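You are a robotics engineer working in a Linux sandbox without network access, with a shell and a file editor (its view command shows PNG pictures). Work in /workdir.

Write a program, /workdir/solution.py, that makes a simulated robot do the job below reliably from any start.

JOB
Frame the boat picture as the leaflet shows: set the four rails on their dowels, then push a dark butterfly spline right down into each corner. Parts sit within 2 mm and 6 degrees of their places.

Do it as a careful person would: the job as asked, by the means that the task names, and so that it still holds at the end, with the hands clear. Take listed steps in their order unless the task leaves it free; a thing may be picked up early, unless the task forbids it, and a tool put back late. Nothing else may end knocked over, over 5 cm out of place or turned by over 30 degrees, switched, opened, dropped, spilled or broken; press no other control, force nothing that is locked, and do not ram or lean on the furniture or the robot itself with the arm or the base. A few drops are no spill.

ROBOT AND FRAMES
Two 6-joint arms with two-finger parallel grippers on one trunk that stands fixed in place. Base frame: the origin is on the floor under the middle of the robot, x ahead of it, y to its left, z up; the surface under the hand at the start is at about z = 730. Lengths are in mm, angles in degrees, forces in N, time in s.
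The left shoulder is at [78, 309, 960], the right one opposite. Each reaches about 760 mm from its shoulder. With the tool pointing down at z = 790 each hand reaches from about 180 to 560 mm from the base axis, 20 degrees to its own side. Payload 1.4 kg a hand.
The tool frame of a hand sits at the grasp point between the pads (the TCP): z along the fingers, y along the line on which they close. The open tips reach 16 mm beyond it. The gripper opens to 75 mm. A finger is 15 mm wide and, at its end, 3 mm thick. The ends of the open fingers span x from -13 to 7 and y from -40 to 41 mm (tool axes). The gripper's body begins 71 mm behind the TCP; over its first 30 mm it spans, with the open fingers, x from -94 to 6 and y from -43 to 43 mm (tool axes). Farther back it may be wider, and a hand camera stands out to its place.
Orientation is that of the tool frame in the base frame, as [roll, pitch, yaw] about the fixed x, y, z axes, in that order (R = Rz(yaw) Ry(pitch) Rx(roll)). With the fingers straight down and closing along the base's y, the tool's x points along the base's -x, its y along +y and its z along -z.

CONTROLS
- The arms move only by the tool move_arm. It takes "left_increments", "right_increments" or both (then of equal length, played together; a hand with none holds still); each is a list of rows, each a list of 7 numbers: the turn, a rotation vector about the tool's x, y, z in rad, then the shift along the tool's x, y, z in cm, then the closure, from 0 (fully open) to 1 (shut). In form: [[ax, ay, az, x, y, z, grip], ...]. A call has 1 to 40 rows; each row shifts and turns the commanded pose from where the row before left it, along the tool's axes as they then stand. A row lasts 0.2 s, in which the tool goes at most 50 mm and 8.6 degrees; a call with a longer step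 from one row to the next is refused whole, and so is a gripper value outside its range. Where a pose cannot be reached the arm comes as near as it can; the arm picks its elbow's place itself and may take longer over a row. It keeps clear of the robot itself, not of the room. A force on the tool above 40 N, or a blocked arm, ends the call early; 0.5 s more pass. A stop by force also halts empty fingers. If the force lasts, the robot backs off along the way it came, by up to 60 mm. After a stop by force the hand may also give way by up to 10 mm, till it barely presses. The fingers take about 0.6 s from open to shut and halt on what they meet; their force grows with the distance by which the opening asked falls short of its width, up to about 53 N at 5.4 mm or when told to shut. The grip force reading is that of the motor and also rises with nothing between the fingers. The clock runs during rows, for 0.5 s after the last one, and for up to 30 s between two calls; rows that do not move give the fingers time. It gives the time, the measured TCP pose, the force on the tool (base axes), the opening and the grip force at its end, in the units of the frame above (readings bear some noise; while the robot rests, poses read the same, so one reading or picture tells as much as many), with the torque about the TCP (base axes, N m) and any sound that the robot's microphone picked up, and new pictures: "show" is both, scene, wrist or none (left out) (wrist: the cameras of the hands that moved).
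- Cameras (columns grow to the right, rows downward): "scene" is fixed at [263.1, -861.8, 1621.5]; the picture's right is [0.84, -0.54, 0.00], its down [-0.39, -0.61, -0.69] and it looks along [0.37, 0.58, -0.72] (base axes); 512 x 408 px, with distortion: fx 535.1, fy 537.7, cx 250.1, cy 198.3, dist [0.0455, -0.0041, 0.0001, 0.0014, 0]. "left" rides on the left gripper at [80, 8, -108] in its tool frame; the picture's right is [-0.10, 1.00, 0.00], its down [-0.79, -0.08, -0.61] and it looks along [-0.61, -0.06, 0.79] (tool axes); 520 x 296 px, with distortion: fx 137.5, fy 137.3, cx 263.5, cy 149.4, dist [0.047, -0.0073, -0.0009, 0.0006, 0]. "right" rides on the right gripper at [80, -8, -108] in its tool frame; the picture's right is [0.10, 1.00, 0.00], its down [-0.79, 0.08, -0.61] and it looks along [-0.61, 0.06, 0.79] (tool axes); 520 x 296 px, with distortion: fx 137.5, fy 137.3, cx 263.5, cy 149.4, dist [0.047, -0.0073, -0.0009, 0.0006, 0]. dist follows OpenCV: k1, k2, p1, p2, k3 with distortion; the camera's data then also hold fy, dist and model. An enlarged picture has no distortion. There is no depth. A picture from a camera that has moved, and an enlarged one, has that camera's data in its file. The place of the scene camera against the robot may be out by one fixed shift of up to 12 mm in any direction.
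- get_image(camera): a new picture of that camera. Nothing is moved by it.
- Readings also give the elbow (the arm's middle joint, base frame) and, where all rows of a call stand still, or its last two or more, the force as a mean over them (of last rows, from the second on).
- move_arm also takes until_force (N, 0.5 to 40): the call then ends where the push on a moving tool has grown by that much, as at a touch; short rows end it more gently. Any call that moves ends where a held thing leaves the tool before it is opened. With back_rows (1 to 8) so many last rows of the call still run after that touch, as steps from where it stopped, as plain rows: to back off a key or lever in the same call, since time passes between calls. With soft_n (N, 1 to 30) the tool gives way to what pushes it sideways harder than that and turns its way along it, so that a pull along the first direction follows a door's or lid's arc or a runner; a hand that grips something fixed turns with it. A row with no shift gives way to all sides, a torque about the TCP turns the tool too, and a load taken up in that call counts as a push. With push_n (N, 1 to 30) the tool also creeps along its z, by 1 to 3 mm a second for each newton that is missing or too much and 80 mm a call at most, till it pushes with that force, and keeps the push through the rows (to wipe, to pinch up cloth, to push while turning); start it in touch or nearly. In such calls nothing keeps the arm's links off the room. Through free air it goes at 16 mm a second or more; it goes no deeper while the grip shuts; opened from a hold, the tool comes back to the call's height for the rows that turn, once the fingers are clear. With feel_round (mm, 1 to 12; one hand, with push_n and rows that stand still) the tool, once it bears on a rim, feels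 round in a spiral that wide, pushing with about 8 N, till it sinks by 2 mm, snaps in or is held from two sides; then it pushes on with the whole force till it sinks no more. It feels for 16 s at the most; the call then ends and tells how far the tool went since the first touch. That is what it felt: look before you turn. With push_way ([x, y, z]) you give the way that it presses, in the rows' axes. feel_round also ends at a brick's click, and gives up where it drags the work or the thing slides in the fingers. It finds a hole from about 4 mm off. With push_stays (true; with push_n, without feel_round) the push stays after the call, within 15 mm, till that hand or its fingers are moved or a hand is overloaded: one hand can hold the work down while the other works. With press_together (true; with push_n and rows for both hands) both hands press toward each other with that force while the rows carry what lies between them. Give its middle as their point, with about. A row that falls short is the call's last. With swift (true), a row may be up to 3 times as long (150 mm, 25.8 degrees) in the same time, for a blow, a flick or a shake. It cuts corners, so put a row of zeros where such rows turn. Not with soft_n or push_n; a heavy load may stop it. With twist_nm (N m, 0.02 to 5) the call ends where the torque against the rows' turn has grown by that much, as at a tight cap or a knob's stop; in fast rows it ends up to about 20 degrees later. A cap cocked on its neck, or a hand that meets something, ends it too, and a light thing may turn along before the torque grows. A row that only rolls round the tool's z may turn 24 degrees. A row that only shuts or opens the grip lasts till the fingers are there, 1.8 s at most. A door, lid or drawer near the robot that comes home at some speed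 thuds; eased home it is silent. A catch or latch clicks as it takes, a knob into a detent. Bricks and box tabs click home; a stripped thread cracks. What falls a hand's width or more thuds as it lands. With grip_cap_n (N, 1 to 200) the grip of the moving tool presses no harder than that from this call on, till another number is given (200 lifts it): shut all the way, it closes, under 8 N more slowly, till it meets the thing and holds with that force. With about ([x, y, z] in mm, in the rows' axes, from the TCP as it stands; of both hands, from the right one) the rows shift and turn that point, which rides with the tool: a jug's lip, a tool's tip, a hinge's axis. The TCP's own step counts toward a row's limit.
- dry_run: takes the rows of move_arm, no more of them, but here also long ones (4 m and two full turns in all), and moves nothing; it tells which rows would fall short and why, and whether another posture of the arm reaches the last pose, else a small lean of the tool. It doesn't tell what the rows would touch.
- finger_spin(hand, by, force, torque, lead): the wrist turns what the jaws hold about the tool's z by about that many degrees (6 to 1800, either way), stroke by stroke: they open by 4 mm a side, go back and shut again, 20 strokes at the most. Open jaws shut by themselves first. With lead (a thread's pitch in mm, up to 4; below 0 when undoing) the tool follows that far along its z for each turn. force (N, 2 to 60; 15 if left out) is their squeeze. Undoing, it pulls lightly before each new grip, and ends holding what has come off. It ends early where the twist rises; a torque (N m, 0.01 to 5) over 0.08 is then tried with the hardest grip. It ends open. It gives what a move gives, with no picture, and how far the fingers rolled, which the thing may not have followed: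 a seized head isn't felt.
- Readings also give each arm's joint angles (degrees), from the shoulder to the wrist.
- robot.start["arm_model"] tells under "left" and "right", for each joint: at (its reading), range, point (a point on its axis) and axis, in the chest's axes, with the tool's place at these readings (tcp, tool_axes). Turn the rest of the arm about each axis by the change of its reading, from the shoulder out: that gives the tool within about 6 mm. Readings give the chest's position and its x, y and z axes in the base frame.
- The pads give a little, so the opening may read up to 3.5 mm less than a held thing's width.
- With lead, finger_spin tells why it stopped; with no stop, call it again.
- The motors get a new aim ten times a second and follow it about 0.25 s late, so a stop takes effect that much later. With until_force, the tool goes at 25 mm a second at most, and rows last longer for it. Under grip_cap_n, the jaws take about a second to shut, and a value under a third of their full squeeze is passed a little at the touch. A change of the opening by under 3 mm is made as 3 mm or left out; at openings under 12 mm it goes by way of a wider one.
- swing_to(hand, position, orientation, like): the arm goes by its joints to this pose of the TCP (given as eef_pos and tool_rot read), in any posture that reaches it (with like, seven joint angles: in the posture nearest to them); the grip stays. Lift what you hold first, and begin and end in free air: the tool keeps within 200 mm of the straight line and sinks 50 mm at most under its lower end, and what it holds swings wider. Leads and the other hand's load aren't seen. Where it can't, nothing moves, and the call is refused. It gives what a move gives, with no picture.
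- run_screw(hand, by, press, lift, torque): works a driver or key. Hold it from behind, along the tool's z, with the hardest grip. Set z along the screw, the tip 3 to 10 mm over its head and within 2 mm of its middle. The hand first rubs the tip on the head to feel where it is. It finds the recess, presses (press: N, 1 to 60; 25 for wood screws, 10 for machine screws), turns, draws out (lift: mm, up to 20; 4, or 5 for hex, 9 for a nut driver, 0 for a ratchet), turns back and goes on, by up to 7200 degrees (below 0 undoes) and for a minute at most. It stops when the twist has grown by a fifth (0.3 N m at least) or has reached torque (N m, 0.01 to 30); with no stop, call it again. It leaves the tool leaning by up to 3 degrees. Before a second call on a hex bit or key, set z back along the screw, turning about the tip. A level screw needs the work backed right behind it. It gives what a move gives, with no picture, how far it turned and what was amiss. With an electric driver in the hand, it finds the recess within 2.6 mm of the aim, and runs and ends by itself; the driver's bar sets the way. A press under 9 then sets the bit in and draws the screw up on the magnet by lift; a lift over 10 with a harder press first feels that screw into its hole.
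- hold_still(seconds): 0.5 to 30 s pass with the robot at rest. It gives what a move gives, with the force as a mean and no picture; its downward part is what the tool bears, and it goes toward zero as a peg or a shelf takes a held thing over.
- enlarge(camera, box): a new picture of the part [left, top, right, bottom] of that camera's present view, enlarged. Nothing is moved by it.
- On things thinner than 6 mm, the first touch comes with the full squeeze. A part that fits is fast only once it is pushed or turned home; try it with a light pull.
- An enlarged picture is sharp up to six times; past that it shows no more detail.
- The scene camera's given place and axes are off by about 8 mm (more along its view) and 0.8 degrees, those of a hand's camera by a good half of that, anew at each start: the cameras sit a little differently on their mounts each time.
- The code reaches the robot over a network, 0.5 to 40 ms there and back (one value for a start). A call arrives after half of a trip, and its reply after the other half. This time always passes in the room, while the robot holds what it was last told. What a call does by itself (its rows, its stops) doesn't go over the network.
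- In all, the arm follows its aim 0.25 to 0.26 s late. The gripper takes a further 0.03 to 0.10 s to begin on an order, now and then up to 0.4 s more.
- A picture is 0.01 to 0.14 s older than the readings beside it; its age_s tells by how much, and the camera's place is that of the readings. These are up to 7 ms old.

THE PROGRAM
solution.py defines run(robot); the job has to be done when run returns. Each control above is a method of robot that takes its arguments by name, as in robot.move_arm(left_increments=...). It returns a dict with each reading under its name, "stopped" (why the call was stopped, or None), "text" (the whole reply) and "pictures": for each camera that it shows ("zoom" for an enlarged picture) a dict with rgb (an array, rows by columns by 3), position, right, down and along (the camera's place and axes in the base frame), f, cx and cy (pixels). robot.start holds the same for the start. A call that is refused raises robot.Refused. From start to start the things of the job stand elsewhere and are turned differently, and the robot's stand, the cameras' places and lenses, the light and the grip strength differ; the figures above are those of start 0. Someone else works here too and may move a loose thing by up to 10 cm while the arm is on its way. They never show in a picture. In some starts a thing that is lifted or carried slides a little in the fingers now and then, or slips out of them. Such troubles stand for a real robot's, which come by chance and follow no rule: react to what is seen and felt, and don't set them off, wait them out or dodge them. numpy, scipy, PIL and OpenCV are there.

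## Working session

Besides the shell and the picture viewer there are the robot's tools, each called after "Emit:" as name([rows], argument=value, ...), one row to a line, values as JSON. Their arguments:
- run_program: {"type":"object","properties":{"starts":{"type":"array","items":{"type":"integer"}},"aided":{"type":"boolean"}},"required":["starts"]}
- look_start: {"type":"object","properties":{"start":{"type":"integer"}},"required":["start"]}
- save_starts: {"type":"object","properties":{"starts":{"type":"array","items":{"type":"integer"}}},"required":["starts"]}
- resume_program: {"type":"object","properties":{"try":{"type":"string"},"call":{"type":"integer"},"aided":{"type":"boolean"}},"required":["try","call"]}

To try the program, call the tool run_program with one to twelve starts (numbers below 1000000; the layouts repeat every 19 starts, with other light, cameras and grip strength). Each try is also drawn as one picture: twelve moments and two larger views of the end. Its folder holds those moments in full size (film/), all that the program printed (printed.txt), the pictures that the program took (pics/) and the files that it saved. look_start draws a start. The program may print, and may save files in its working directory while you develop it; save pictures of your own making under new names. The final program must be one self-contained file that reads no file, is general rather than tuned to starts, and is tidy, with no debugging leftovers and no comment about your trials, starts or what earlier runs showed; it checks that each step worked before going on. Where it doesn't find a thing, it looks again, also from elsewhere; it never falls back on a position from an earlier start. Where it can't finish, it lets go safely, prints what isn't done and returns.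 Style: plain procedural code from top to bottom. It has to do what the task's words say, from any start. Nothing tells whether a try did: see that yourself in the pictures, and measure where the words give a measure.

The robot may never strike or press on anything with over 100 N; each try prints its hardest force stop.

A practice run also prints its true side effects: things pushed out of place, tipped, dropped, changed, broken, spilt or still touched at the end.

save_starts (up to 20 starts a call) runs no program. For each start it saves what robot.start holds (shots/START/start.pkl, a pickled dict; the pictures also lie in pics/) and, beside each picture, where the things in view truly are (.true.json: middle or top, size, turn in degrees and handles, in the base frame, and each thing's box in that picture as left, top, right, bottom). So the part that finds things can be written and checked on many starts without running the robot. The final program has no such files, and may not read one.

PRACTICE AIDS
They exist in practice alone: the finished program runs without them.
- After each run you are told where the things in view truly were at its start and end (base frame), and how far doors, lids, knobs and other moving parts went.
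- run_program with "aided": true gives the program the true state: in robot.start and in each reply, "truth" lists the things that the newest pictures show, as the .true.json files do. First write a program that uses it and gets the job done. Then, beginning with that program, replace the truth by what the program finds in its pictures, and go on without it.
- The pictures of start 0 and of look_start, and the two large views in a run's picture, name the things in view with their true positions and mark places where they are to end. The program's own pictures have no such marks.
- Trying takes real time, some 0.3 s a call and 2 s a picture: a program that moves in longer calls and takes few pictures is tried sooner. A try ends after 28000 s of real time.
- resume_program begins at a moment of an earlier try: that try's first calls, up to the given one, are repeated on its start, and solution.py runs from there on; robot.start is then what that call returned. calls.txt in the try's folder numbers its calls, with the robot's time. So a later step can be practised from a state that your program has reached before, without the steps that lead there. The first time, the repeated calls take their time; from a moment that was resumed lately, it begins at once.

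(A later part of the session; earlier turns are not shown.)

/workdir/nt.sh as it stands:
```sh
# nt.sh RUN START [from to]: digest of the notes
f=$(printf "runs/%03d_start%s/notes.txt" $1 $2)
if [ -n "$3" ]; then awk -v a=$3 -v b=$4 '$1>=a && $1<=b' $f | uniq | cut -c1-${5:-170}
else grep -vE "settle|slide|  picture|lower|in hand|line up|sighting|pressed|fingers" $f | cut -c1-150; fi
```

```bash
cd /workdir && cat > an.sh <<'E'
for f in runs/$1_*/notes.txt; do echo "$(dirname $f|cut -d/ -f2) put:$(grep -c 'put in' $f) pick:$(grep -c ' pick ' $f) tow:$(grep -c ' tow ' $f) rake:$(grep -c ' rake ' $f) down:$(grep -c 'set down' $f) gone:$(grep -c GONE $f) halt:$(grep -c HALTED $f) obst:$(grep -c OBSTRUCTED $f) lost:$(grep -c LOST $f) surveys:$(grep -c ' survey ' $f) inspect:$(grep -c ' inspect ' $f) lineup:$(grep -c 'line up' $f)"; done
E
sh an.sh 055; sh an.sh 052; sh nt.sh 55 414 | grep "inspect spline" | tail -5; sh nt.sh 55 420 | grep -vE "refit|still" | sed -n '1,200p' | cut -c1-120
```

```text
055_start411 put:8 pick:11 tow:5 rake:5 down:3 gone:0 halt:0 obst:0 lost:0 surveys:1 inspect:22 lineup:52
055_start412 put:9 pick:11 tow:2 rake:0 down:3 gone:0 halt:0 obst:0 lost:0 surveys:1 inspect:22 lineup:60
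055_start413 put:11 pick:11 tow:5 rake:2 down:3 gone:0 halt:0 obst:0 lost:0 surveys:1 inspect:24 lineup:77
055_start414 put:11 pick:12 tow:4 rake:1 down:2 gone:0 halt:1 obst:0 lost:1 surveys:1 inspect:20 lineup:54
055_start415 put:8 pick:12 tow:4 rake:5 down:4 gone:0 halt:0 obst:0 lost:0 surveys:1 inspect:20 lineup:37
055_start416 put:9 pick:12 tow:4 rake:3 down:4 gone:0 halt:0 obst:0 lost:0 surveys:2 inspect:20 lineup:56
055_start417 put:10 pick:10 tow:4 rake:3 down:2 gone:0 halt:0 obst:0 lost:0 surveys:1 inspect:20 lineup:55
055_start418 put:8 pick:12 tow:2 rake:1 down:2 gone:0 halt:2 obst:0 lost:2 surveys:1 inspect:21 lineup:48
055_start420 put:16 pick:12 tow:5 rake:1 down:4 gone:1 halt:0 obst:0 lost:0 surveys:2 inspect:20 lineup:154
055_start421 put:16 pick:14 tow:5 rake:0 down:4 gone:0 halt:2 obst:0 lost:2 surveys:1 inspect:21 lineup:95
055_start422 put:10 pick:9 tow:3 rake:2 down:1 gone:0 halt:0 obst:0 lost:0 surveys:1 inspect:20 lineup:61
055_start423 put:9 pick:11 tow:2 rake:0 down:3 gone:1 halt:0 obst:0 lost:0 surveys:2 inspect:21 lineup:61
052_start390 put:9 pick:11 tow:2 rake:0 down:3 gone:0 halt:0 obst:0 lost:0 surveys:1 inspect:20 lineup:67
052_start391 put:9 pick:11 tow:5 rake:1 down:3 gone:0 halt:0 obst:0 lost:0 surveys:1 inspect:20 lineup:75
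052_start392 put:8 pick:11 tow:4 rake:4 down:3 gone:0 halt:0 obst:0 lost:0 surveys:1 inspect:22 lineup:48
052_start393 put:8 pick:11 tow:2 rake:0 down:3 gone:0 halt:0 obst:0 lost:0 surveys:1 inspect:20 lineup:50
052_start394 put:8 pick:13 tow:4 rake:1 down:3 gone:0 halt:1 obst:0 lost:1 surveys:1 inspect:20 lineup:68
052_start395 put:9 pick:10 tow:6 rake:3 down:2 gone:0 halt:0 obst:0 lost:0 surveys:1 inspect:20 lineup:51
052_start396 put:15 pick:11 tow:3 rake:4 down:3 gone:0 halt:0 obst:0 lost:0 surveys:2 inspect:20 lineup:108
052_start397 put:17 pick:13 tow:4 rake:3 down:4 gone:0 halt:0 obst:0 lost:0 surveys:1 inspect:22 lineup:138
736 inspect spline 2 0.99 153 [0.31, -0.05, 0.16] [-0.2, 0.0, 0.1, -0.1, 0.6, -0.3] 29.59
739 inspect spline 3 0.92 142 [0.32, 0.14, 0.34] [-0.0, 0.2, 0.2, 0.4, 0.6, -0.1] 28.24
746 inspect spline 2 0.99 164 [0.24, 0.02, 0.16] [-0.1, 0.1, 0.1, -0.0, 0.4, -0.0] 28.87
758 inspect spline 1 0.89 143 [0.53, 0.07, 0.44] [-0.0, 0.3, 0.3, 0.6, -1.0, 0.5] 29.59
765 inspect spline 0 0.87 153 [0.36, 0.11, 0.35] [-0.2, 0.0, 0.2, 0.1, 0.7, -0.8] 28.42
94 survey [['spline', 465.0, -220.0, 753.0, 1.0], ['spline', 464.0, -172.0, 752.0, 0.99], ['short', 549.0, -197.0, 744.0
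94 tow left 42 29.73 334.55 [-366.1, 21.9, 0.0] [-52.0, 77.0, 4.2] 0 [374.53, 56.42, 61.17, 10.14]
107   shut 5.4 6 [0.8, -0.3, -0.9] [-12.8, 5.7, 1.9]
118 tow left 30 25.05 276.39 [-300.7, 16.0, 0.0] [-52.0, 77.0, 4.2] 0 [374.44, 57.4, 61.78, 9.75]
127   shut 5.4 6 [0.3, -0.5, 0.8] [-10.2, 4.7, 2.9]
139 tow left 12 19.14 189.8 [-211.3, 9.7, 0.0] [-52.0, 77.0, 4.2] 0 [374.47, 57.09, 61.58, 9.88]
148   shut 5.1 6 [-0.5, -0.0, 0.9] [-9.1, 4.3, 2.2]
162 tow left 0 -5.25 97.9 [-118.1, -57.3, 0.0] [52.0, 77.0, 4.2] 0 [376.51, 41.28, 96.66, -13.62]
171   shut 5.1 6 [-0.1, 0.3, 0.8] [-0.4, 1.1, 3.7]
185 tow left 0 -6.76 36.76 [8.8, -8.2, 0.0] [-96.0, 33.0, 4.2] 0 [380.33, 26.04, 93.94, -10.51]
197   shut 5.4 6 [-0.6, 0.3, -0.2] [-4.9, 5.5, 0.2]
226 rake [701.7, 404.0, 744.3] 30.0 52.0 [-1.0, 0.1, -0.0] 0
250     rail? short 1.0 251 [577.3, 374.1, 744.5] 0.45
252     rail? short 0.99 331 [577.4, 375.6, 746.2] 0.68
252     rail? long 0.82 313 [690.6, 396.7, 747.9] 1.23
273 survey [['spline', 465.0, -220.0, 753.0, 1.0], ['spline', 464.0, -172.0, 752.0, 0.99], ['spline', 485.0, 298.0, 751.
277 pick left long [690.5, 395.3, 745.7] 21.5 44.0 [74.0, 0.0, -12.7, -0.0, -31.8, 0.0]
287   shut 26.9 28.0 [0.7, 1.4, 0.2] [8.6, -0.2, 3.4]
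295 set down [380.0, 375.0, 737.0] 0.0
306 pick left long [377.3, 375.7, 736.1] 0.0 44.0 [-2.5, -0.0, -12.7, 0.0, 0.0, -0.0]
314   shut 27.2 28.0 [0.8, -0.7, 0.4] [-3.1, -0.7, 0.9]
317 put in long 1
339 put in long 1
387     rail? long 0.66 168 [434.5, 432.2, 752.1] 47.18
392 set down [300.0, 375.0, 737.0] 0.0
406 GONE long [434.5, 432.2, 752.1]
411 pick left long [300.4, 376.8, 736.7] 0.0 44.0 [-2.6, -0.0, -12.7, 0.0, 0.0, -0.0]
421   shut 26.9 28.0 [-0.8, -0.2, -0.0] [2.9, -0.2, 4.7]
424 put in long 1
456 put in long 1
494 put in long 1
560 set down [360.0, 375.0, 737.0] 0.0
571 pick left long [358.4, 376.5, 736.6] 0.0 44.0 [-2.6, -0.0, -12.7, -0.0, 0.0, -0.0]
581   shut 26.9 28.0 [-0.1, -0.7, -0.1] [-3.0, -1.2, 2.5]
584 put in long 1
631 put in long 1
675 put in long 1
703 put in long 1
767 inspect long 1 0.98 276 [0.28, 0.32, 0.4] [-0.3, 0.0, 0.4, 0.1, 0.0, -0.0] 25.31
771 pick right long [648.7, -269.2, 744.3] 19.0 44.0 [-1.4, -2.1, -13.9, 12.0, -15.6, -178.2]
782   shut 27.2 28.0 [1.3, -0.2, 0.1] [1.3, 0.3, 3.8]
790 set down [360.0, -400.0, 737.0] 0.0
802 pick right long [360.4, -398.5, 736.9] 0.0 44.0 [-2.4, 0.0, -12.7, -0.0, 0.0, 0.0]
811   shut 27.2 28.0 [-0.1, 0.1, 0.2] [3.2, -1.1, 3.8]
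814 put in long 0
840 inspect long 0 1.0 267 [0.06, -0.19, -0.03] [0.0, -0.0, -0.1, -0.3, -0.1, 0.0] 25.45
844 pick left short [574.9, 376.4, 745.0] 6.4 44.0 [-16.6, -0.0, -13.3, 0.0, -0.0, 0.1]
853   shut 26.9 28.0 [-0.6, -0.3, 0.6] [1.5, 0.8, 2.9]
856 put in short 1
904 inspect short 1 0.99 267 [0.27, -0.34, -0.15] [0.2, -0.0, -0.2, -0.1, -0.2, 0.1] 40.94
908 pick right short [550.0, -199.6, 744.9] 0.0 44.0 [2.5, -0.0, -12.7, -0.0, 0.2, 0.0]
920   shut 26.9 28.0 [0.5, 1.0, 0.5] [-9.0, -1.5, 2.8]
923 put in short 0
947 inspect short 0 0.96 236 [0.5, 0.47, 0.59] [0.4, 0.1, 0.5, 0.3, -0.1, 0.1] 25.5
950 pick left spline [503.9, 416.8, 750.4] 0.0 38.0 [0.0, -2.5, -16.0, 0.0, 0.0, -90.0]
962   shut 21.1 22.0 [1.7, 0.3, 0.3] [-6.9, -1.9, 0.5]
964 put in spline 0
991 inspect spline 0 0.83 160 [0.46, 0.13, 0.3] [0.1, 0.3, 0.2, 0.5, -0.5, 0.0] 25.58
1006 inspect spline 0 0.87 142 [1.05, -0.92, 0.05] [0.3, 0.2, -0.4, 0.9, -2.8, 1.1] 29.37
1008 pick left spline [485.1, 299.9, 750.1] 0.0 38.0 [0.0, -2.5, -16.0, -0.0, -0.0, -90.0]
1016   shut 21.1 22.0 [0.1, -1.0, 0.4] [-1.9, 0.1, 1.1]
1018 put in spline 1
1055 inspect spline 1 0.82 155 [0.63, -0.67, -0.45] [0.1, 0.3, -0.6, 1.3, -0.6, 0.1] 25.63
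1075 inspect spline 1 0.88 135 [0.51, 0.19, 0.49] [-0.0, 0.4, 0.3, 0.1, -0.9, 0.4] 29.91
1078 pick right spline [464.9, -172.9, 750.8] 0.0 38.0 [-0.0, -2.5, -16.0, -0.0, -0.0, -90.0]
1087   shut 20.7 22.0 [1.5, 0.6, 1.2] [-6.4, -3.4, 2.6]
1089 put in spline 2
1108 inspect spline 2 0.95 156 [0.37, 0.6, 0.76] [-0.2, 0.1, 0.7, 0.5, 0.5, 0.1] 24.77
1125 inspect spline 2 0.81 154 [0.1, -0.3, -0.2] [-0.0, 0.1, -0.2, 0.0, -0.3, 0.2] 28.85
1127 pick right spline [465.2, -220.3, 751.4] 0.0 38.0 [-0.0, -2.5, -16.0, -0.0, -0.0, -90.0]
1136   shut 20.7 22.0 [1.1, 0.5, 0.2] [-6.3, -0.9, 2.1]
1138 put in spline 3
1156 inspect spline 3 0.78 137 [0.85, -0.28, 0.03] [-0.3, 0.2, -0.1, 1.4, 0.9, -1.1] 24.88
1176 inspect spline 3 0.78 139 [0.5, -0.19, 0.12] [-0.1, 0.1, -0.0, 0.6, 0.9, -1.3] 30.1
1179 inspect spline 2 0.91 153 [0.55, -0.34, 0.22] [0.2, 0.0, -0.1, 0.1, -1.6, 0.7] 28.9
1183 inspect short 0 0.94 350 [0.19, -0.18, 0.0] [-0.0, -0.1, -0.1, -0.4, -0.2, 0.1] 27.8
1186 inspect spline 3 0.75 131 [0.51, -0.15, 0.17] [-0.1, 0.1, 0.0, 0.5, 0.9, -1.4] 27.58
1191 inspect long 0 0.99 347 [0.42, -0.95, -0.38] [-0.3, -0.2, -0.7, 0.3, 0.3, -0.2] 29.4
1195 inspect long 1 0.98 419 [0.09, -0.2, 0.2] [-0.0, -0.0, -0.0, -0.3, -0.2, -0.0] 29.06
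1198 inspect spline 0 0.84 151 [1.21, -0.49, 0.97] [0.1, 0.1, 0.2, 0.5, -4.2, 3.2] 28.6
1202 inspect short 1 0.93 370 [0.92, 0.47, 1.13] [-0.4, 0.4, 0.8, 1.4, 0.6, -0.4] 27.88
1205 inspect spline 1 0.86 134 [0.45, -0.22, 0.21] [0.1, 0.2, -0.0, 0.1, -1.2, 0.5] 28.31
```

```bash
cd /workdir; ls; cat mk.sh; wc -l src/* sol.py solution.py
```

```text
aa1.py
aa2.py
aa3.py
aa4.py
aa5.py
aa6.py
an.sh
b1.py
b2.py
b3.py
b4.py
b5.py
b6.py
ba.py
chk.py
d1.py
dev_tail.py
dg.py
dump.py
dv.py
e10.py
e11.py
e12.py
e13.py
e14.py
e15.py
e16.py
e17.py
e18.py
e19.py
e2.py
e20.py
e21.py
e22.py
e23.py
e3.py
e4.py
e5.py
e6.py
e7.py
e8.py
e9.py
ed.py
f1.py
f2.py
f3.py
f4.py
f5.py
f6.py
f7.py
f8.py
fl.py
g1.py
g10.py
g11.py
g2.py
g3.py
g4.py
g5.py
g6.py
g7.py
g8.py
g9.py
grab.py
h1.py
j1.py
k1.py
k2.py
kin.py
lay.py
ld.py
lint.py
lu.py
m1.py
m2.py
mk.sh
nt.sh
p1.py
p2.py
p3.py
pic.py
pics
pp.py
pq.py
q1.py
q10.py
q2.py
q3.py
q4.py
q5.py
q6.py
q7.py
q8.py
q9.py
replay.py
res.py
rp.py
runs
sheet.py
shots
sol.py
solution.py
src
st.py
st2.py
st3.py
st4.py
stage1.py
stage2.py
start0
state.py
t1.py
t2.py
t3.py
t4.py
t5.py
t6.py
t7.py
t8.py
t9.py
trk.py
tw.py
v
ver
w1.py
w2.py
w3.py
w4.py
w5.py
w6.py
xlib.py
y1.py
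y2.py
y3.py
y4.py
y5.py
y6.py
z1.py
z2.py
z3.py
z4.py
z5.py
z6.py
z7.py
z8.py
cat src/*.py | grep -v '#dev$' > sol.py
cat src/*.py dev_tail.py > solution.py
   107 src/a_head.py
   242 src/b_arm.py
   208 src/c_cam.py
   117 src/d_shapes.py
   274 src/e_look.py
   323 src/f_find.py
   308 src/g_plan.py
   372 src/h_do.py
    97 src/z_run.py
  2022 sol.py
  2088 solution.py
  6158 total
```

```bash
cd /workdir; sh nt.sh 55 420 317 420 | cut -c1-220 | head -150
```

```text
317     in hand 0.95 163 [-0.1, 0.1, 0.5, -0.7, 0.3, -0.2]
317 put in long 1
319     picture 0.94 491 [-0.5, -0.0, -0.0, 0.1, 0.1, 0.1]
321     in hand 0.97 167 [-0.0, 0.0, -0.2, 0.9, -0.3, 0.1]
324     in hand 0.98 169 [-0.0, 0.0, -0.0, 0.1, 0.0, -0.0]
324     picture 0.92 220 [-1.3, 1.2, 0.0, 0.1, 0.2, -0.2]
324    line up 1.44 30.13 [-1.3, 0.6, 30.3, 0.1, -0.2, -0.1]
327     in hand 0.99 170 [-0.0, -0.0, 0.0, -0.2, -0.0, -0.0]
327     picture 0.91 207 [-0.4, 0.1, -0.3, 0.1, 0.2, -0.1]
327    line up 1.94 26.56 [-1.9, -0.2, 26.6, -0.2, -0.0, 0.0]
330     in hand 0.99 170 [0.0, -0.0, 0.0, -0.1, 0.0, -0.0]
330     picture 0.91 199 [-0.4, 0.2, 0.1, 0.2, 0.1, -0.0]
330    line up 1.86 23.27 [-1.9, -0.1, 23.3, -0.3, -0.0, 0.0]
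333     in hand 0.99 170 [-0.0, 0.0, 0.0, 0.1, 0.0, -0.0]
333     picture 0.92 187 [0.1, -0.0, 0.5, 0.2, 0.2, 0.0]
333    line up 0.92 20.12 [-0.3, 0.8, 20.1, -0.1, -0.0, 0.1]
336     in hand 0.99 171 [0.0, -0.0, -0.0, -0.0, -0.0, 0.0]
336     picture 0.93 191 [-0.1, 0.3, 0.2, 0.1, 0.2, -0.0]
336    line up 0.45 19.24 [-0.3, 0.1, 19.4, -0.0, 0.2, 0.2]
337    lower [-0.6, -1.1, 13.5, -0.2, 0.5, 0.2] [0.0, -0.0, -4.1] [-1.9, 1.6, 7.2]
338    lower [-1.9, -0.9, 12.7, 0.2, 1.1, 0.4] [0.1, -1.2, -8.9] [2.0, -2.6, 14.5]
339 put in long 1
341     picture 0.96 510 [1.6, -2.1, 1.9, 0.1, 0.3, 0.2]
343     in hand 0.89 152 [0.2, 0.1, 0.5, -0.4, -0.5, -0.1]
346     in hand 0.96 164 [-0.2, -0.1, -0.4, 0.2, -0.7, 0.1]
346     picture 0.95 257 [-0.3, 0.1, -0.2, 0.0, 0.3, 0.1]
346    line up 2.5 27.7 [-1.2, -2.1, 28.1, -0.3, -0.4, 0.1]
349     in hand 0.99 168 [0.0, 0.0, -0.2, 0.7, -0.2, 0.1]
349     picture 0.93 215 [-0.3, 0.7, -1.2, 0.2, 0.3, -0.1]
349    line up 0.9 28.84 [0.8, 0.1, 29.6, 0.7, -0.8, 0.1]
352     in hand 0.99 168 [0.0, -0.0, -0.0, -0.0, -0.0, -0.0]
352     picture 0.93 196 [0.4, -0.4, -0.1, 0.2, 0.3, 0.1]
352    line up 0.81 23.4 [0.7, 0.1, 24.0, 0.5, -0.6, 0.1]
355     in hand 0.99 169 [-0.0, -0.0, 0.0, -0.0, -0.0, -0.0]
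355     picture 0.93 197 [0.1, 0.5, 0.8, 0.3, 0.2, -0.1]
355    line up 2.49 21.58 [1.9, 1.5, 22.1, 0.4, -0.5, 0.0]
358     in hand 0.99 168 [0.0, -0.0, 0.0, -0.0, -0.0, 0.0]
358     picture 0.93 189 [-0.4, 0.2, 0.4, 0.2, 0.3, 0.0]
358    line up 1.11 18.86 [1.0, 0.5, 19.0, -0.0, -0.2, -0.0]
361     in hand 0.99 168 [-0.0, -0.0, 0.2, -0.7, 0.2, -0.1]
361     picture 0.92 209 [-0.1, -0.6, 0.8, 0.0, 0.2, -0.1]
361    line up 4.24 14.88 [-2.5, -3.2, 15.4, -1.3, 0.5, 0.0]
365     in hand 0.99 169 [-0.0, -0.0, 0.0, -0.2, 0.0, -0.0]
365     picture 0.94 241 [-0.8, 0.5, 0.8, -0.1, 0.2, -0.0]
365    line up 4.65 21.34 [-2.7, -3.6, 21.8, -1.1, 0.5, -0.0]
368     in hand 0.96 164 [0.0, 0.0, -0.0, 0.1, -0.0, 0.0]
368     picture 0.94 229 [-0.3, -0.1, -0.4, -0.1, 0.2, -0.1]
368    line up 3.27 20.98 [-2.4, -2.1, 21.0, -0.3, 0.1, 0.0]
371     in hand 0.99 169 [0.0, 0.0, -0.2, 0.7, -0.2, 0.1]
371     picture 0.94 202 [0.1, 0.5, -1.0, 0.1, 0.2, -0.0]
371    line up 2.0 24.06 [1.0, 1.6, 24.6, 0.9, -0.6, 0.0]
374     in hand 0.99 169 [-0.0, 0.0, 0.0, 0.0, -0.0, -0.0]
374     picture 0.93 192 [0.8, -0.0, -0.0, 0.2, 0.3, 0.1]
374    line up 3.65 22.26 [2.1, 2.8, 22.8, 0.9, -0.6, 0.0]
377     in hand 0.99 169 [0.0, 0.0, -0.0, 0.0, -0.0, -0.0]
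377     picture 0.93 191 [0.1, -0.0, 0.3, 0.2, 0.2, 0.0]
377    line up 1.69 20.46 [0.8, 1.4, 20.7, 0.5, -0.2, 0.0]
380     in hand 0.99 168 [0.0, 0.0, -0.0, 0.1, -0.0, 0.0]
380     picture 0.93 186 [-0.1, 0.0, 0.3, 0.2, 0.2, 0.0]
380    line up 0.71 19.35 [0.2, 0.6, 19.5, 0.2, 0.1, -0.0]
381    lower [-1.9, -2.5, 13.9, -0.2, 0.5, -0.1] [1.0, -0.6, -3.8] [4.3, -4.1, 8.9]
382    lower [-2.5, -2.6, 12.6, -0.0, 0.8, -0.1] [1.1, -1.0, -8.5] [-6.7, 2.8, 12.2]
386     in hand 0.99 169 [0.0, -0.0, 0.0, 0.0, -1.0, 0.0]
387     rail? long 0.66 168 [434.5, 432.2, 752.1] 47.18
390     in hand 0.98 166 [-0.0, 0.0, 0.0, 0.1, -0.0, 0.0]
392 set down [300.0, 375.0, 737.0] 0.0
392       settle [0.7, -2.4, 31.5] 0.82 [0.0, 0.0, 32.0] [-0.9, -0.4, 1.0]
393       settle [-3.2, -0.8, 0.1] 0.67 [-2.0, 1.1, 2.4] [-2.7, -1.0, 1.2]
394       settle [-1.9, -0.2, 0.1] 0.23 [-0.3, 1.5, 2.4] [1.8, 0.0, -1.6]
395       settle [-0.3, 0.3, 0.1] 0.25 [0.8, 1.7, 2.3] [-2.8, -2.0, 1.0]
395       settle [-0.3, 0.3, 9.1] 0.25 [0.8, 1.7, 11.3] [-2.8, -2.0, 1.0]
396       settle [0.7, 0.2, 2.8] 0.26 [0.6, 1.5, 4.1] [-0.6, -0.2, 1.9]
397       settle [0.6, 0.0, 0.3] 0.34 [0.2, 1.4, 2.5] [-1.1, 0.0, 0.6]
403   refit long [0.31, 116, [441.1, 433.0, 756.9], [-1.6, 0.7, 8.0, -11.0, -2.5, -0.1]]
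406   refit long [0.5, 199, [441.8, 430.9, 749.9], [-0.2, 6.7, 3.9, -0.7, -26.8, -172.0]]
406 GONE long [434.5, 432.2, 752.1]
411   refit long [0.99, 406, [300.4, 376.8, 736.7], [-0.2, -0.1, -0.2, 0.7, 0.8, 0.0]]
411 pick left long [300.4, 376.8, 736.7] 0.0 44.0 [-2.6, -0.0, -12.7, 0.0, 0.0, -0.0]
415   refit long [0.99, 270, [301.5, 375.6, 735.0], [1.5, 0.7, -1.7, -0.0, -0.2, -0.2]]
415       settle [1.1, 2.9, 26.8] 0.73 [-1.1, 1.2, 26.7] [0.3, -0.3, 2.5]
416       settle [-2.5, -0.1, 2.3] 0.24 [-2.6, -1.3, 1.8] [-0.3, 0.1, 1.6]
417       settle [-1.3, 0.1, 0.8] 0.11 [-1.3, -1.3, 0.5] [-3.2, 0.6, 2.4]
417       settle [-1.3, 0.1, 17.8] 0.11 [-1.3, -1.3, 17.5] [-3.2, 0.6, 2.4]
418       settle [-1.1, -1.0, 1.5] 0.43 [-1.1, -1.9, 1.5] [-2.2, 0.3, 1.5]
419       settle [-0.0, -0.8, 1.4] 0.26 [-0.6, -1.4, 0.7] [0.0, 1.5, 2.6]
420       settle [-0.3, -0.0, 0.3] 0.17 [-0.6, -0.9, -0.1] [-0.3, -0.3, 2.6]
```

```bash
cd /workdir; cat src/a_head.py src/b_arm.py
```

```text
"""Frame the boat picture: four rails onto their dowels, then a spline into each corner.

Lengths are in mm and angles in degrees. Poses are 4 x 4 matrices in the base frame.
Everything is found with the hand cameras, by fitting the edges of the parts' shapes.
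"""
import functools
import itertools
import math
from types import SimpleNamespace

import cv2
import numpy as np
from scipy.ndimage import gaussian_filter1d

HANDS = ("left", "right")
SIDE = {"left": 1, "right": -1}

# The robot and all that is learnt about the scene during one run.
W = SimpleNamespace()


# ---------------------------------------------------------------- poses

def rx(deg):
    c, s = math.cos(math.radians(deg)), math.sin(math.radians(deg))
    return np.array([[1, 0, 0], [0, c, -s], [0, s, c]])


def ry(deg):
    c, s = math.cos(math.radians(deg)), math.sin(math.radians(deg))
    return np.array([[c, 0, s], [0, 1, 0], [-s, 0, c]])


def rz(deg):
    c, s = math.cos(math.radians(deg)), math.sin(math.radians(deg))
    return np.array([[c, -s, 0], [s, c, 0], [0, 0, 1]])


def pose(R=None, p=(0, 0, 0)):
    T = np.eye(4)
    if R is not None:
        T[:3, :3] = R
    T[:3, 3] = p
    return T


def inv(T):
    return pose(T[:3, :3].T, -T[:3, :3].T @ T[:3, 3])


def apply(T, points):
    return np.asarray(points, float) @ T[:3, :3].T + T[:3, 3]


def shifted(T, by):
    return pose(T[:3, :3], T[:3, 3] + by)


def raised(T, by):
    return shifted(T, (0, 0, by))


def from_vector(v):
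    """Pose from a shift and a rotation vector (rad)."""
    return pose(cv2.Rodrigues(np.array(v[3:], float))[0], v[:3])


def to_vector(T):
    R = T[:3, :3]
    axis = np.array([R[2, 1] - R[1, 2], R[0, 2] - R[2, 0], R[1, 0] - R[0, 1]]) / 2
    sine = np.linalg.norm(axis)
    return np.r_[T[:3, 3], axis * math.atan2(sine, (np.trace(R) - 1) / 2) / max(sine, 1e-12)]


def apart(A, B):
    """Distance and angle between two poses."""
    cosine = (np.trace(A[:3, :3].T @ B[:3, :3]) - 1) / 2
    return np.linalg.norm(A[:3, 3] - B[:3, 3]), math.degrees(math.acos(np.clip(cosine, -1, 1)))


def bearing(v):
    return math.degrees(math.atan2(v[1], v[0]))


def tilt(v):
    """Angle between a line and the vertical."""
    return math.degrees(math.atan2(math.hypot(v[0], v[1]), abs(v[2])))


def flat(v):
    return np.array([v[0], v[1], 0.0])


def unit(v):
    return np.asarray(v, float) / max(np.linalg.norm(v), 1e-9)


def lined_up(R, axis, way):
    """Axes turned a little, so that one of them lies along a way."""
    return cv2.Rodrigues(np.cross(R[:, axis], way) * np.sign(R[:, axis] @ way))[0] @ R


def pointing_down(yaw, pitch=0, roll=0):
    """Tool axes with x along yaw; a positive pitch brings the camera's side down."""
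    return rz(yaw) @ rx(180 + roll) @ ry(-pitch)


# ---------------------------------------------------------------- arms

UPPER_ARM, FOREARM, WRIST = 264.0, np.array([-60.0, 0, 245]), 74.0
FLANGE_TO_TCP = np.array([44, 0, 166.3])
STRAIGHTEST = 36.0       # the least angle that the elbow is given, so that the arm is never stretched out
FULL_OPENING = 75.0


def other(hand):
    return HANDS[hand == HANDS[0]]


def arm_base(hand):
    return W.chest + (60, 300 * SIDE[hand], 0)


def forward(hand, q):
    """Tool pose for the six joint angles."""
    R = rz(q[0])
    p = arm_base(hand) + R[:, 0] * 20
    R = R @ ry(q[1])
    p = p + R[:, 2] * UPPER_ARM
    R = R @ ry(q[2])
    p = p + R @ FOREARM
    R = R @ ry(q[3])
    p = p + R[:, 2] * WRIST
    R = R @ rx(q[4]) @ rz(q[5])
    return pose(R, p + R @ FLANGE_TO_TCP)


def joints_for(hand, T):
    """Joint angles for a tool pose; beyond the arm's length the elbow's angle goes on falling."""
    w = T[:3, 3] - T[:3, :3] @ FLANGE_TO_TCP - arm_base(hand)
    swing = bearing(w)
    M = rz(-swing) @ T[:3, :3]
    dip = math.atan2(M[0, 2], M[2, 2]) % (2 * math.pi)
    u = math.hypot(w[0], w[1]) - 20 - WRIST * math.sin(dip)
    v = w[2] - WRIST * math.cos(dip)
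    fore = math.hypot(FOREARM[0], FOREARM[2])
    cosine = (u * u + v * v - UPPER_ARM ** 2 - fore ** 2) / (2 * UPPER_ARM * fore)
    bend = math.acos(max(cosine, -1)) if cosine < 1 else 1 - cosine
    shoulder = math.atan2(u, v) - math.atan2(fore * math.sin(bend), UPPER_ARM + fore * math.cos(bend))
    elbow = bend + math.atan2(-FOREARM[0], FOREARM[2])
    side = math.asin(max(-1, min(1, -M[1, 2])))
    return np.r_[swing, np.degrees([shoulder, elbow, dip - shoulder - elbow, side, math.atan2(M[1, 0], M[1, 1])])]


def seat_error(hand, errors):
    """How the arm's base is shifted and tilted. Its errors are six joint offsets, a shift and a tilt."""
    base = pose(None, arm_base(hand))
    return base @ pose(rx(errors[9]) @ ry(errors[10]), errors[6:9]) @ inv(base)


def set_errors(hand, errors):
    W.errors[hand], W.unseat[hand] = errors, inv(seat_error(hand, errors))


def corrected(hand, read, q, errors):
    """The true pose of a tool that is read, or commanded, at a pose with the joint angles q."""
    return seat_error(hand, errors) @ forward(hand, q + errors[:6]) @ inv(forward(hand, q)) @ read


def motor_angles(hand, T):
    return joints_for(hand, W.unseat[hand] @ T) - W.errors[hand][:6]


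def slack(hand, T):
    """How many degrees the joints have to spare at a pose; below zero it is out of reach."""
    q = motor_angles(hand, T)
    return min(q[2] - W.straightest[hand] - 1, 150 - q[2], 85 - abs(q[3]), 70 - abs(q[4]), 115 - abs(q[5]))


def call(name, **arguments):
    """Use one of the robot's controls. Gives its reply, or None if it is refused."""
    try:
        reply = getattr(W.robot, name)(**arguments)
    except W.robot.Refused as refusal:
        print(f"The robot refused {name}: {refusal}")
        return None
    if "t" in reply:
        W.now = reply
    return reply


def read_pose(hand):
    roll, pitch, yaw = W.now[hand + "_tool_rot"]
    return pose(rz(yaw) @ ry(pitch) @ rx(roll), W.now[hand + "_eef_pos"])


def read_joints(hand):
    a, s = W.now[hand + "_joint angles"], -SIDE[hand]
    return np.array([s * a[0], a[1], a[3], a[4], s * (a[5] - 90), s * a[6]])


def tool_pose(hand):
    return corrected(hand, read_pose(hand), read_joints(hand), W.errors[hand])


def aimed_pose(hand):
    return corrected(hand, W.aim[hand], joints_for(hand, W.aim[hand]), W.errors[hand])


def opening(hand):
    return W.now[hand + "_gripper_width"]


def play(hand, aims, rest=1):
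    """Command the aims row by row. False if the robot stopped early or fell short."""
    rows, at = [], W.aim[hand]
    for aim in aims:
        v = to_vector(inv(at) @ aim)
        rows.append([*map(float, v[3:]), *map(float, v[:3] / 10), W.closure[hand]])
        at = aim
    rows += [[0.0] * 6 + [W.closure[hand]]] * rest
    for first in range(0, len(rows), 40):
        reply = call("move_arm", **{hand + "_increments": rows[first:first + 40]})
        if reply is None or reply["stopped"] or "out of reach" in reply["text"]:
            note("HALTED", reply and [l for l in reply["text"].split("\n") if "out of" in l])  #dev
            take_bearings(hand)
            return False
    W.aim[hand] = at
    return True


def take_bearings(hand):
    """After a hand's halt neither hand's commanded pose is known, so command both outright, elbows well bent."""
    elbow = read_joints(hand)[2]
    if W.now.get("stopped") and elbow < W.straightest[hand] + 1:
        W.straightest[hand] = float(np.clip(elbow + 4, W.straightest[hand], STRAIGHTEST + 8))
    call("hold_still", seconds=0.5)
    for arm in (other(hand), hand):
        W.aim[arm] = attainable(arm, read_pose(arm))
        reply = call("swing_to", hand=arm, position=W.aim[arm][:3, 3].tolist(), orientation=W.now[arm + "_tool_rot"],
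                     like=W.now[arm + "_joint angles"])
        if reply is None or reply["stopped"]:
            W.aim[arm] = read_pose(arm)


def attainable(hand, aim):
    """An aim, drawn in toward the arm and turned back from the wrist's stop as far as the joints need."""
    inward = -rz(joints_for(hand, aim)[0])[:, 0]
    for shift in np.arange(0, 220, 0.5):
        q = joints_for(hand, shifted(aim, shift * inward))
        if q[2] > W.straightest[hand] - 0.01 and q[3] < 87:
            return forward(hand, np.r_[q[:5], np.clip(q[5], -116.5, 116.5)])
    return aim


def path_to(hand, start, goal, speed):
    """Aims from start to goal: the wrist swings round the arm's base and the tool's height changes evenly."""
    goal = attainable(hand, goal)
    q0, q1 = joints_for(hand, start), joints_for(hand, goal)
    base = arm_base(hand)
    r0, r1 = (np.linalg.norm((apply(T, -FLANGE_TO_TCP) - base)[:2]) for T in (start, goal))
    count = max(1, math.ceil(apart(start, goal)[0] / speed))
    while True:
        aims = []
        for s in np.arange(1, count) / count:
            q = q0 + s * (q1 - q0)
            R = forward(hand, q)[:3, :3]
            p = base + rz(q[0])[:, 0] * (r0 + s * (r1 - r0)) + R @ FLANGE_TO_TCP
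            aims.append(attainable(hand, pose(R, (p[0], p[1], start[2, 3] + s * (goal[2, 3] - start[2, 3])))))
        aims.append(goal)
        steps = [apart(a, b) for a, b in zip([start] + aims, aims)]
        excess = max(max(d / 45, angle / min(8, speed / 4 + 1)) for d, angle in steps)
        if excess <= 1 or count > 150:
            return aims
        count = math.ceil(count * excess)


def aim_for(hand, goal):
    """What to command for a true pose. One beyond the arm's length is drawn in, at the same height and lean."""
    inward = -rz(motor_angles(hand, goal)[0])[:, 0]
    for shift in range(0, 300, 2):
        q = motor_angles(hand, shifted(goal, shift * inward))
        if q[2] > 20:
            break
    return forward(hand, q)


def move(hand, *goals, speed=30, rest=1):
    """Take the tool through the goals, at so many mm a row."""
    aims = [W.aim[hand]]
    for goal in goals:
        aims += path_to(hand, aims[-1], aim_for(hand, goal), speed)
    return play(hand, aims[1:], rest)


def nudge(hand, goal):
    """Shift the aim toward what the tool still lacks to a goal nearby. The last few mm count
    half, because the joints make up part of them by themselves."""
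    lack = to_vector(inv(tool_pose(hand)) @ goal)
    lack[:3] -= 0.45 * np.clip(lack[:3], -4, 4)
    lack[3:] *= 0.7
    return play(hand, path_to(hand, W.aim[hand], W.aim[hand] @ from_vector(lack), 6))


def settle(hand, goal, within=1.0):
    """Make up for friction and sag until the tool is at a goal. False if something is in its way."""
    for step in range(6):
        distance, angle = apart(tool_pose(hand), goal)
        note("      settle", (tool_pose(hand) - goal)[:3, 3], angle, (aimed_pose(hand) - goal)[:3, 3], W.now[hand + "_contact_force"])  #dev
        if max(distance, angle) < within + 0.3 * max(step - 1, 0):
            return True
        if not nudge(hand, goal):
            return False
        if apart(tool_pose(hand), aimed_pose(hand))[0] > 11:
            note("OBSTRUCTED", hand)  #dev
            take_bearings(hand)
            return False
    return apart(tool_pose(hand), goal)[0] < 5


def push(hand, shift, speed=8, rest=1):
    """Shift the aim, whatever the tool meets."""
    return play(hand, path_to(hand, W.aim[hand], shifted(W.aim[hand], shift), speed), rest)


def lift(hand, by, speed=8):
    return push(hand, (0, 0, by), speed)


def slide(hand, shift):
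    """Drag what the fingers have along the table, then ease off the pull."""
    start, aim = tool_pose(hand)[:3, 3], W.aim[hand]
    for _ in range(int(np.linalg.norm(shift) / 22) + 3):
        lack = start + shift - tool_pose(hand)[:3, 3]
        note("      slide", lack, apart(tool_pose(hand), aim)[1], W.now[hand + "_contact_force"], opening(hand))  #dev
        step = flat(lack) * min(1, 22 / max(np.linalg.norm(lack), 1)) + (0, 0, 0.6 * lack[2])
        if np.linalg.norm(lack) < 4:
            break
        if not push(hand, step, rest=0):
            return
    eased = shifted(aim, flat(tool_pose(hand)[:3, 3] - start) + (0, 0, (W.aim[hand] - aim)[2, 3]))
    play(hand, path_to(hand, W.aim[hand], eased, 8))


def set_opening(hand, width):
    W.closure[hand] = float(np.clip(1 - width / FULL_OPENING, 0, 1))
    play(hand, [], rest=3)
```

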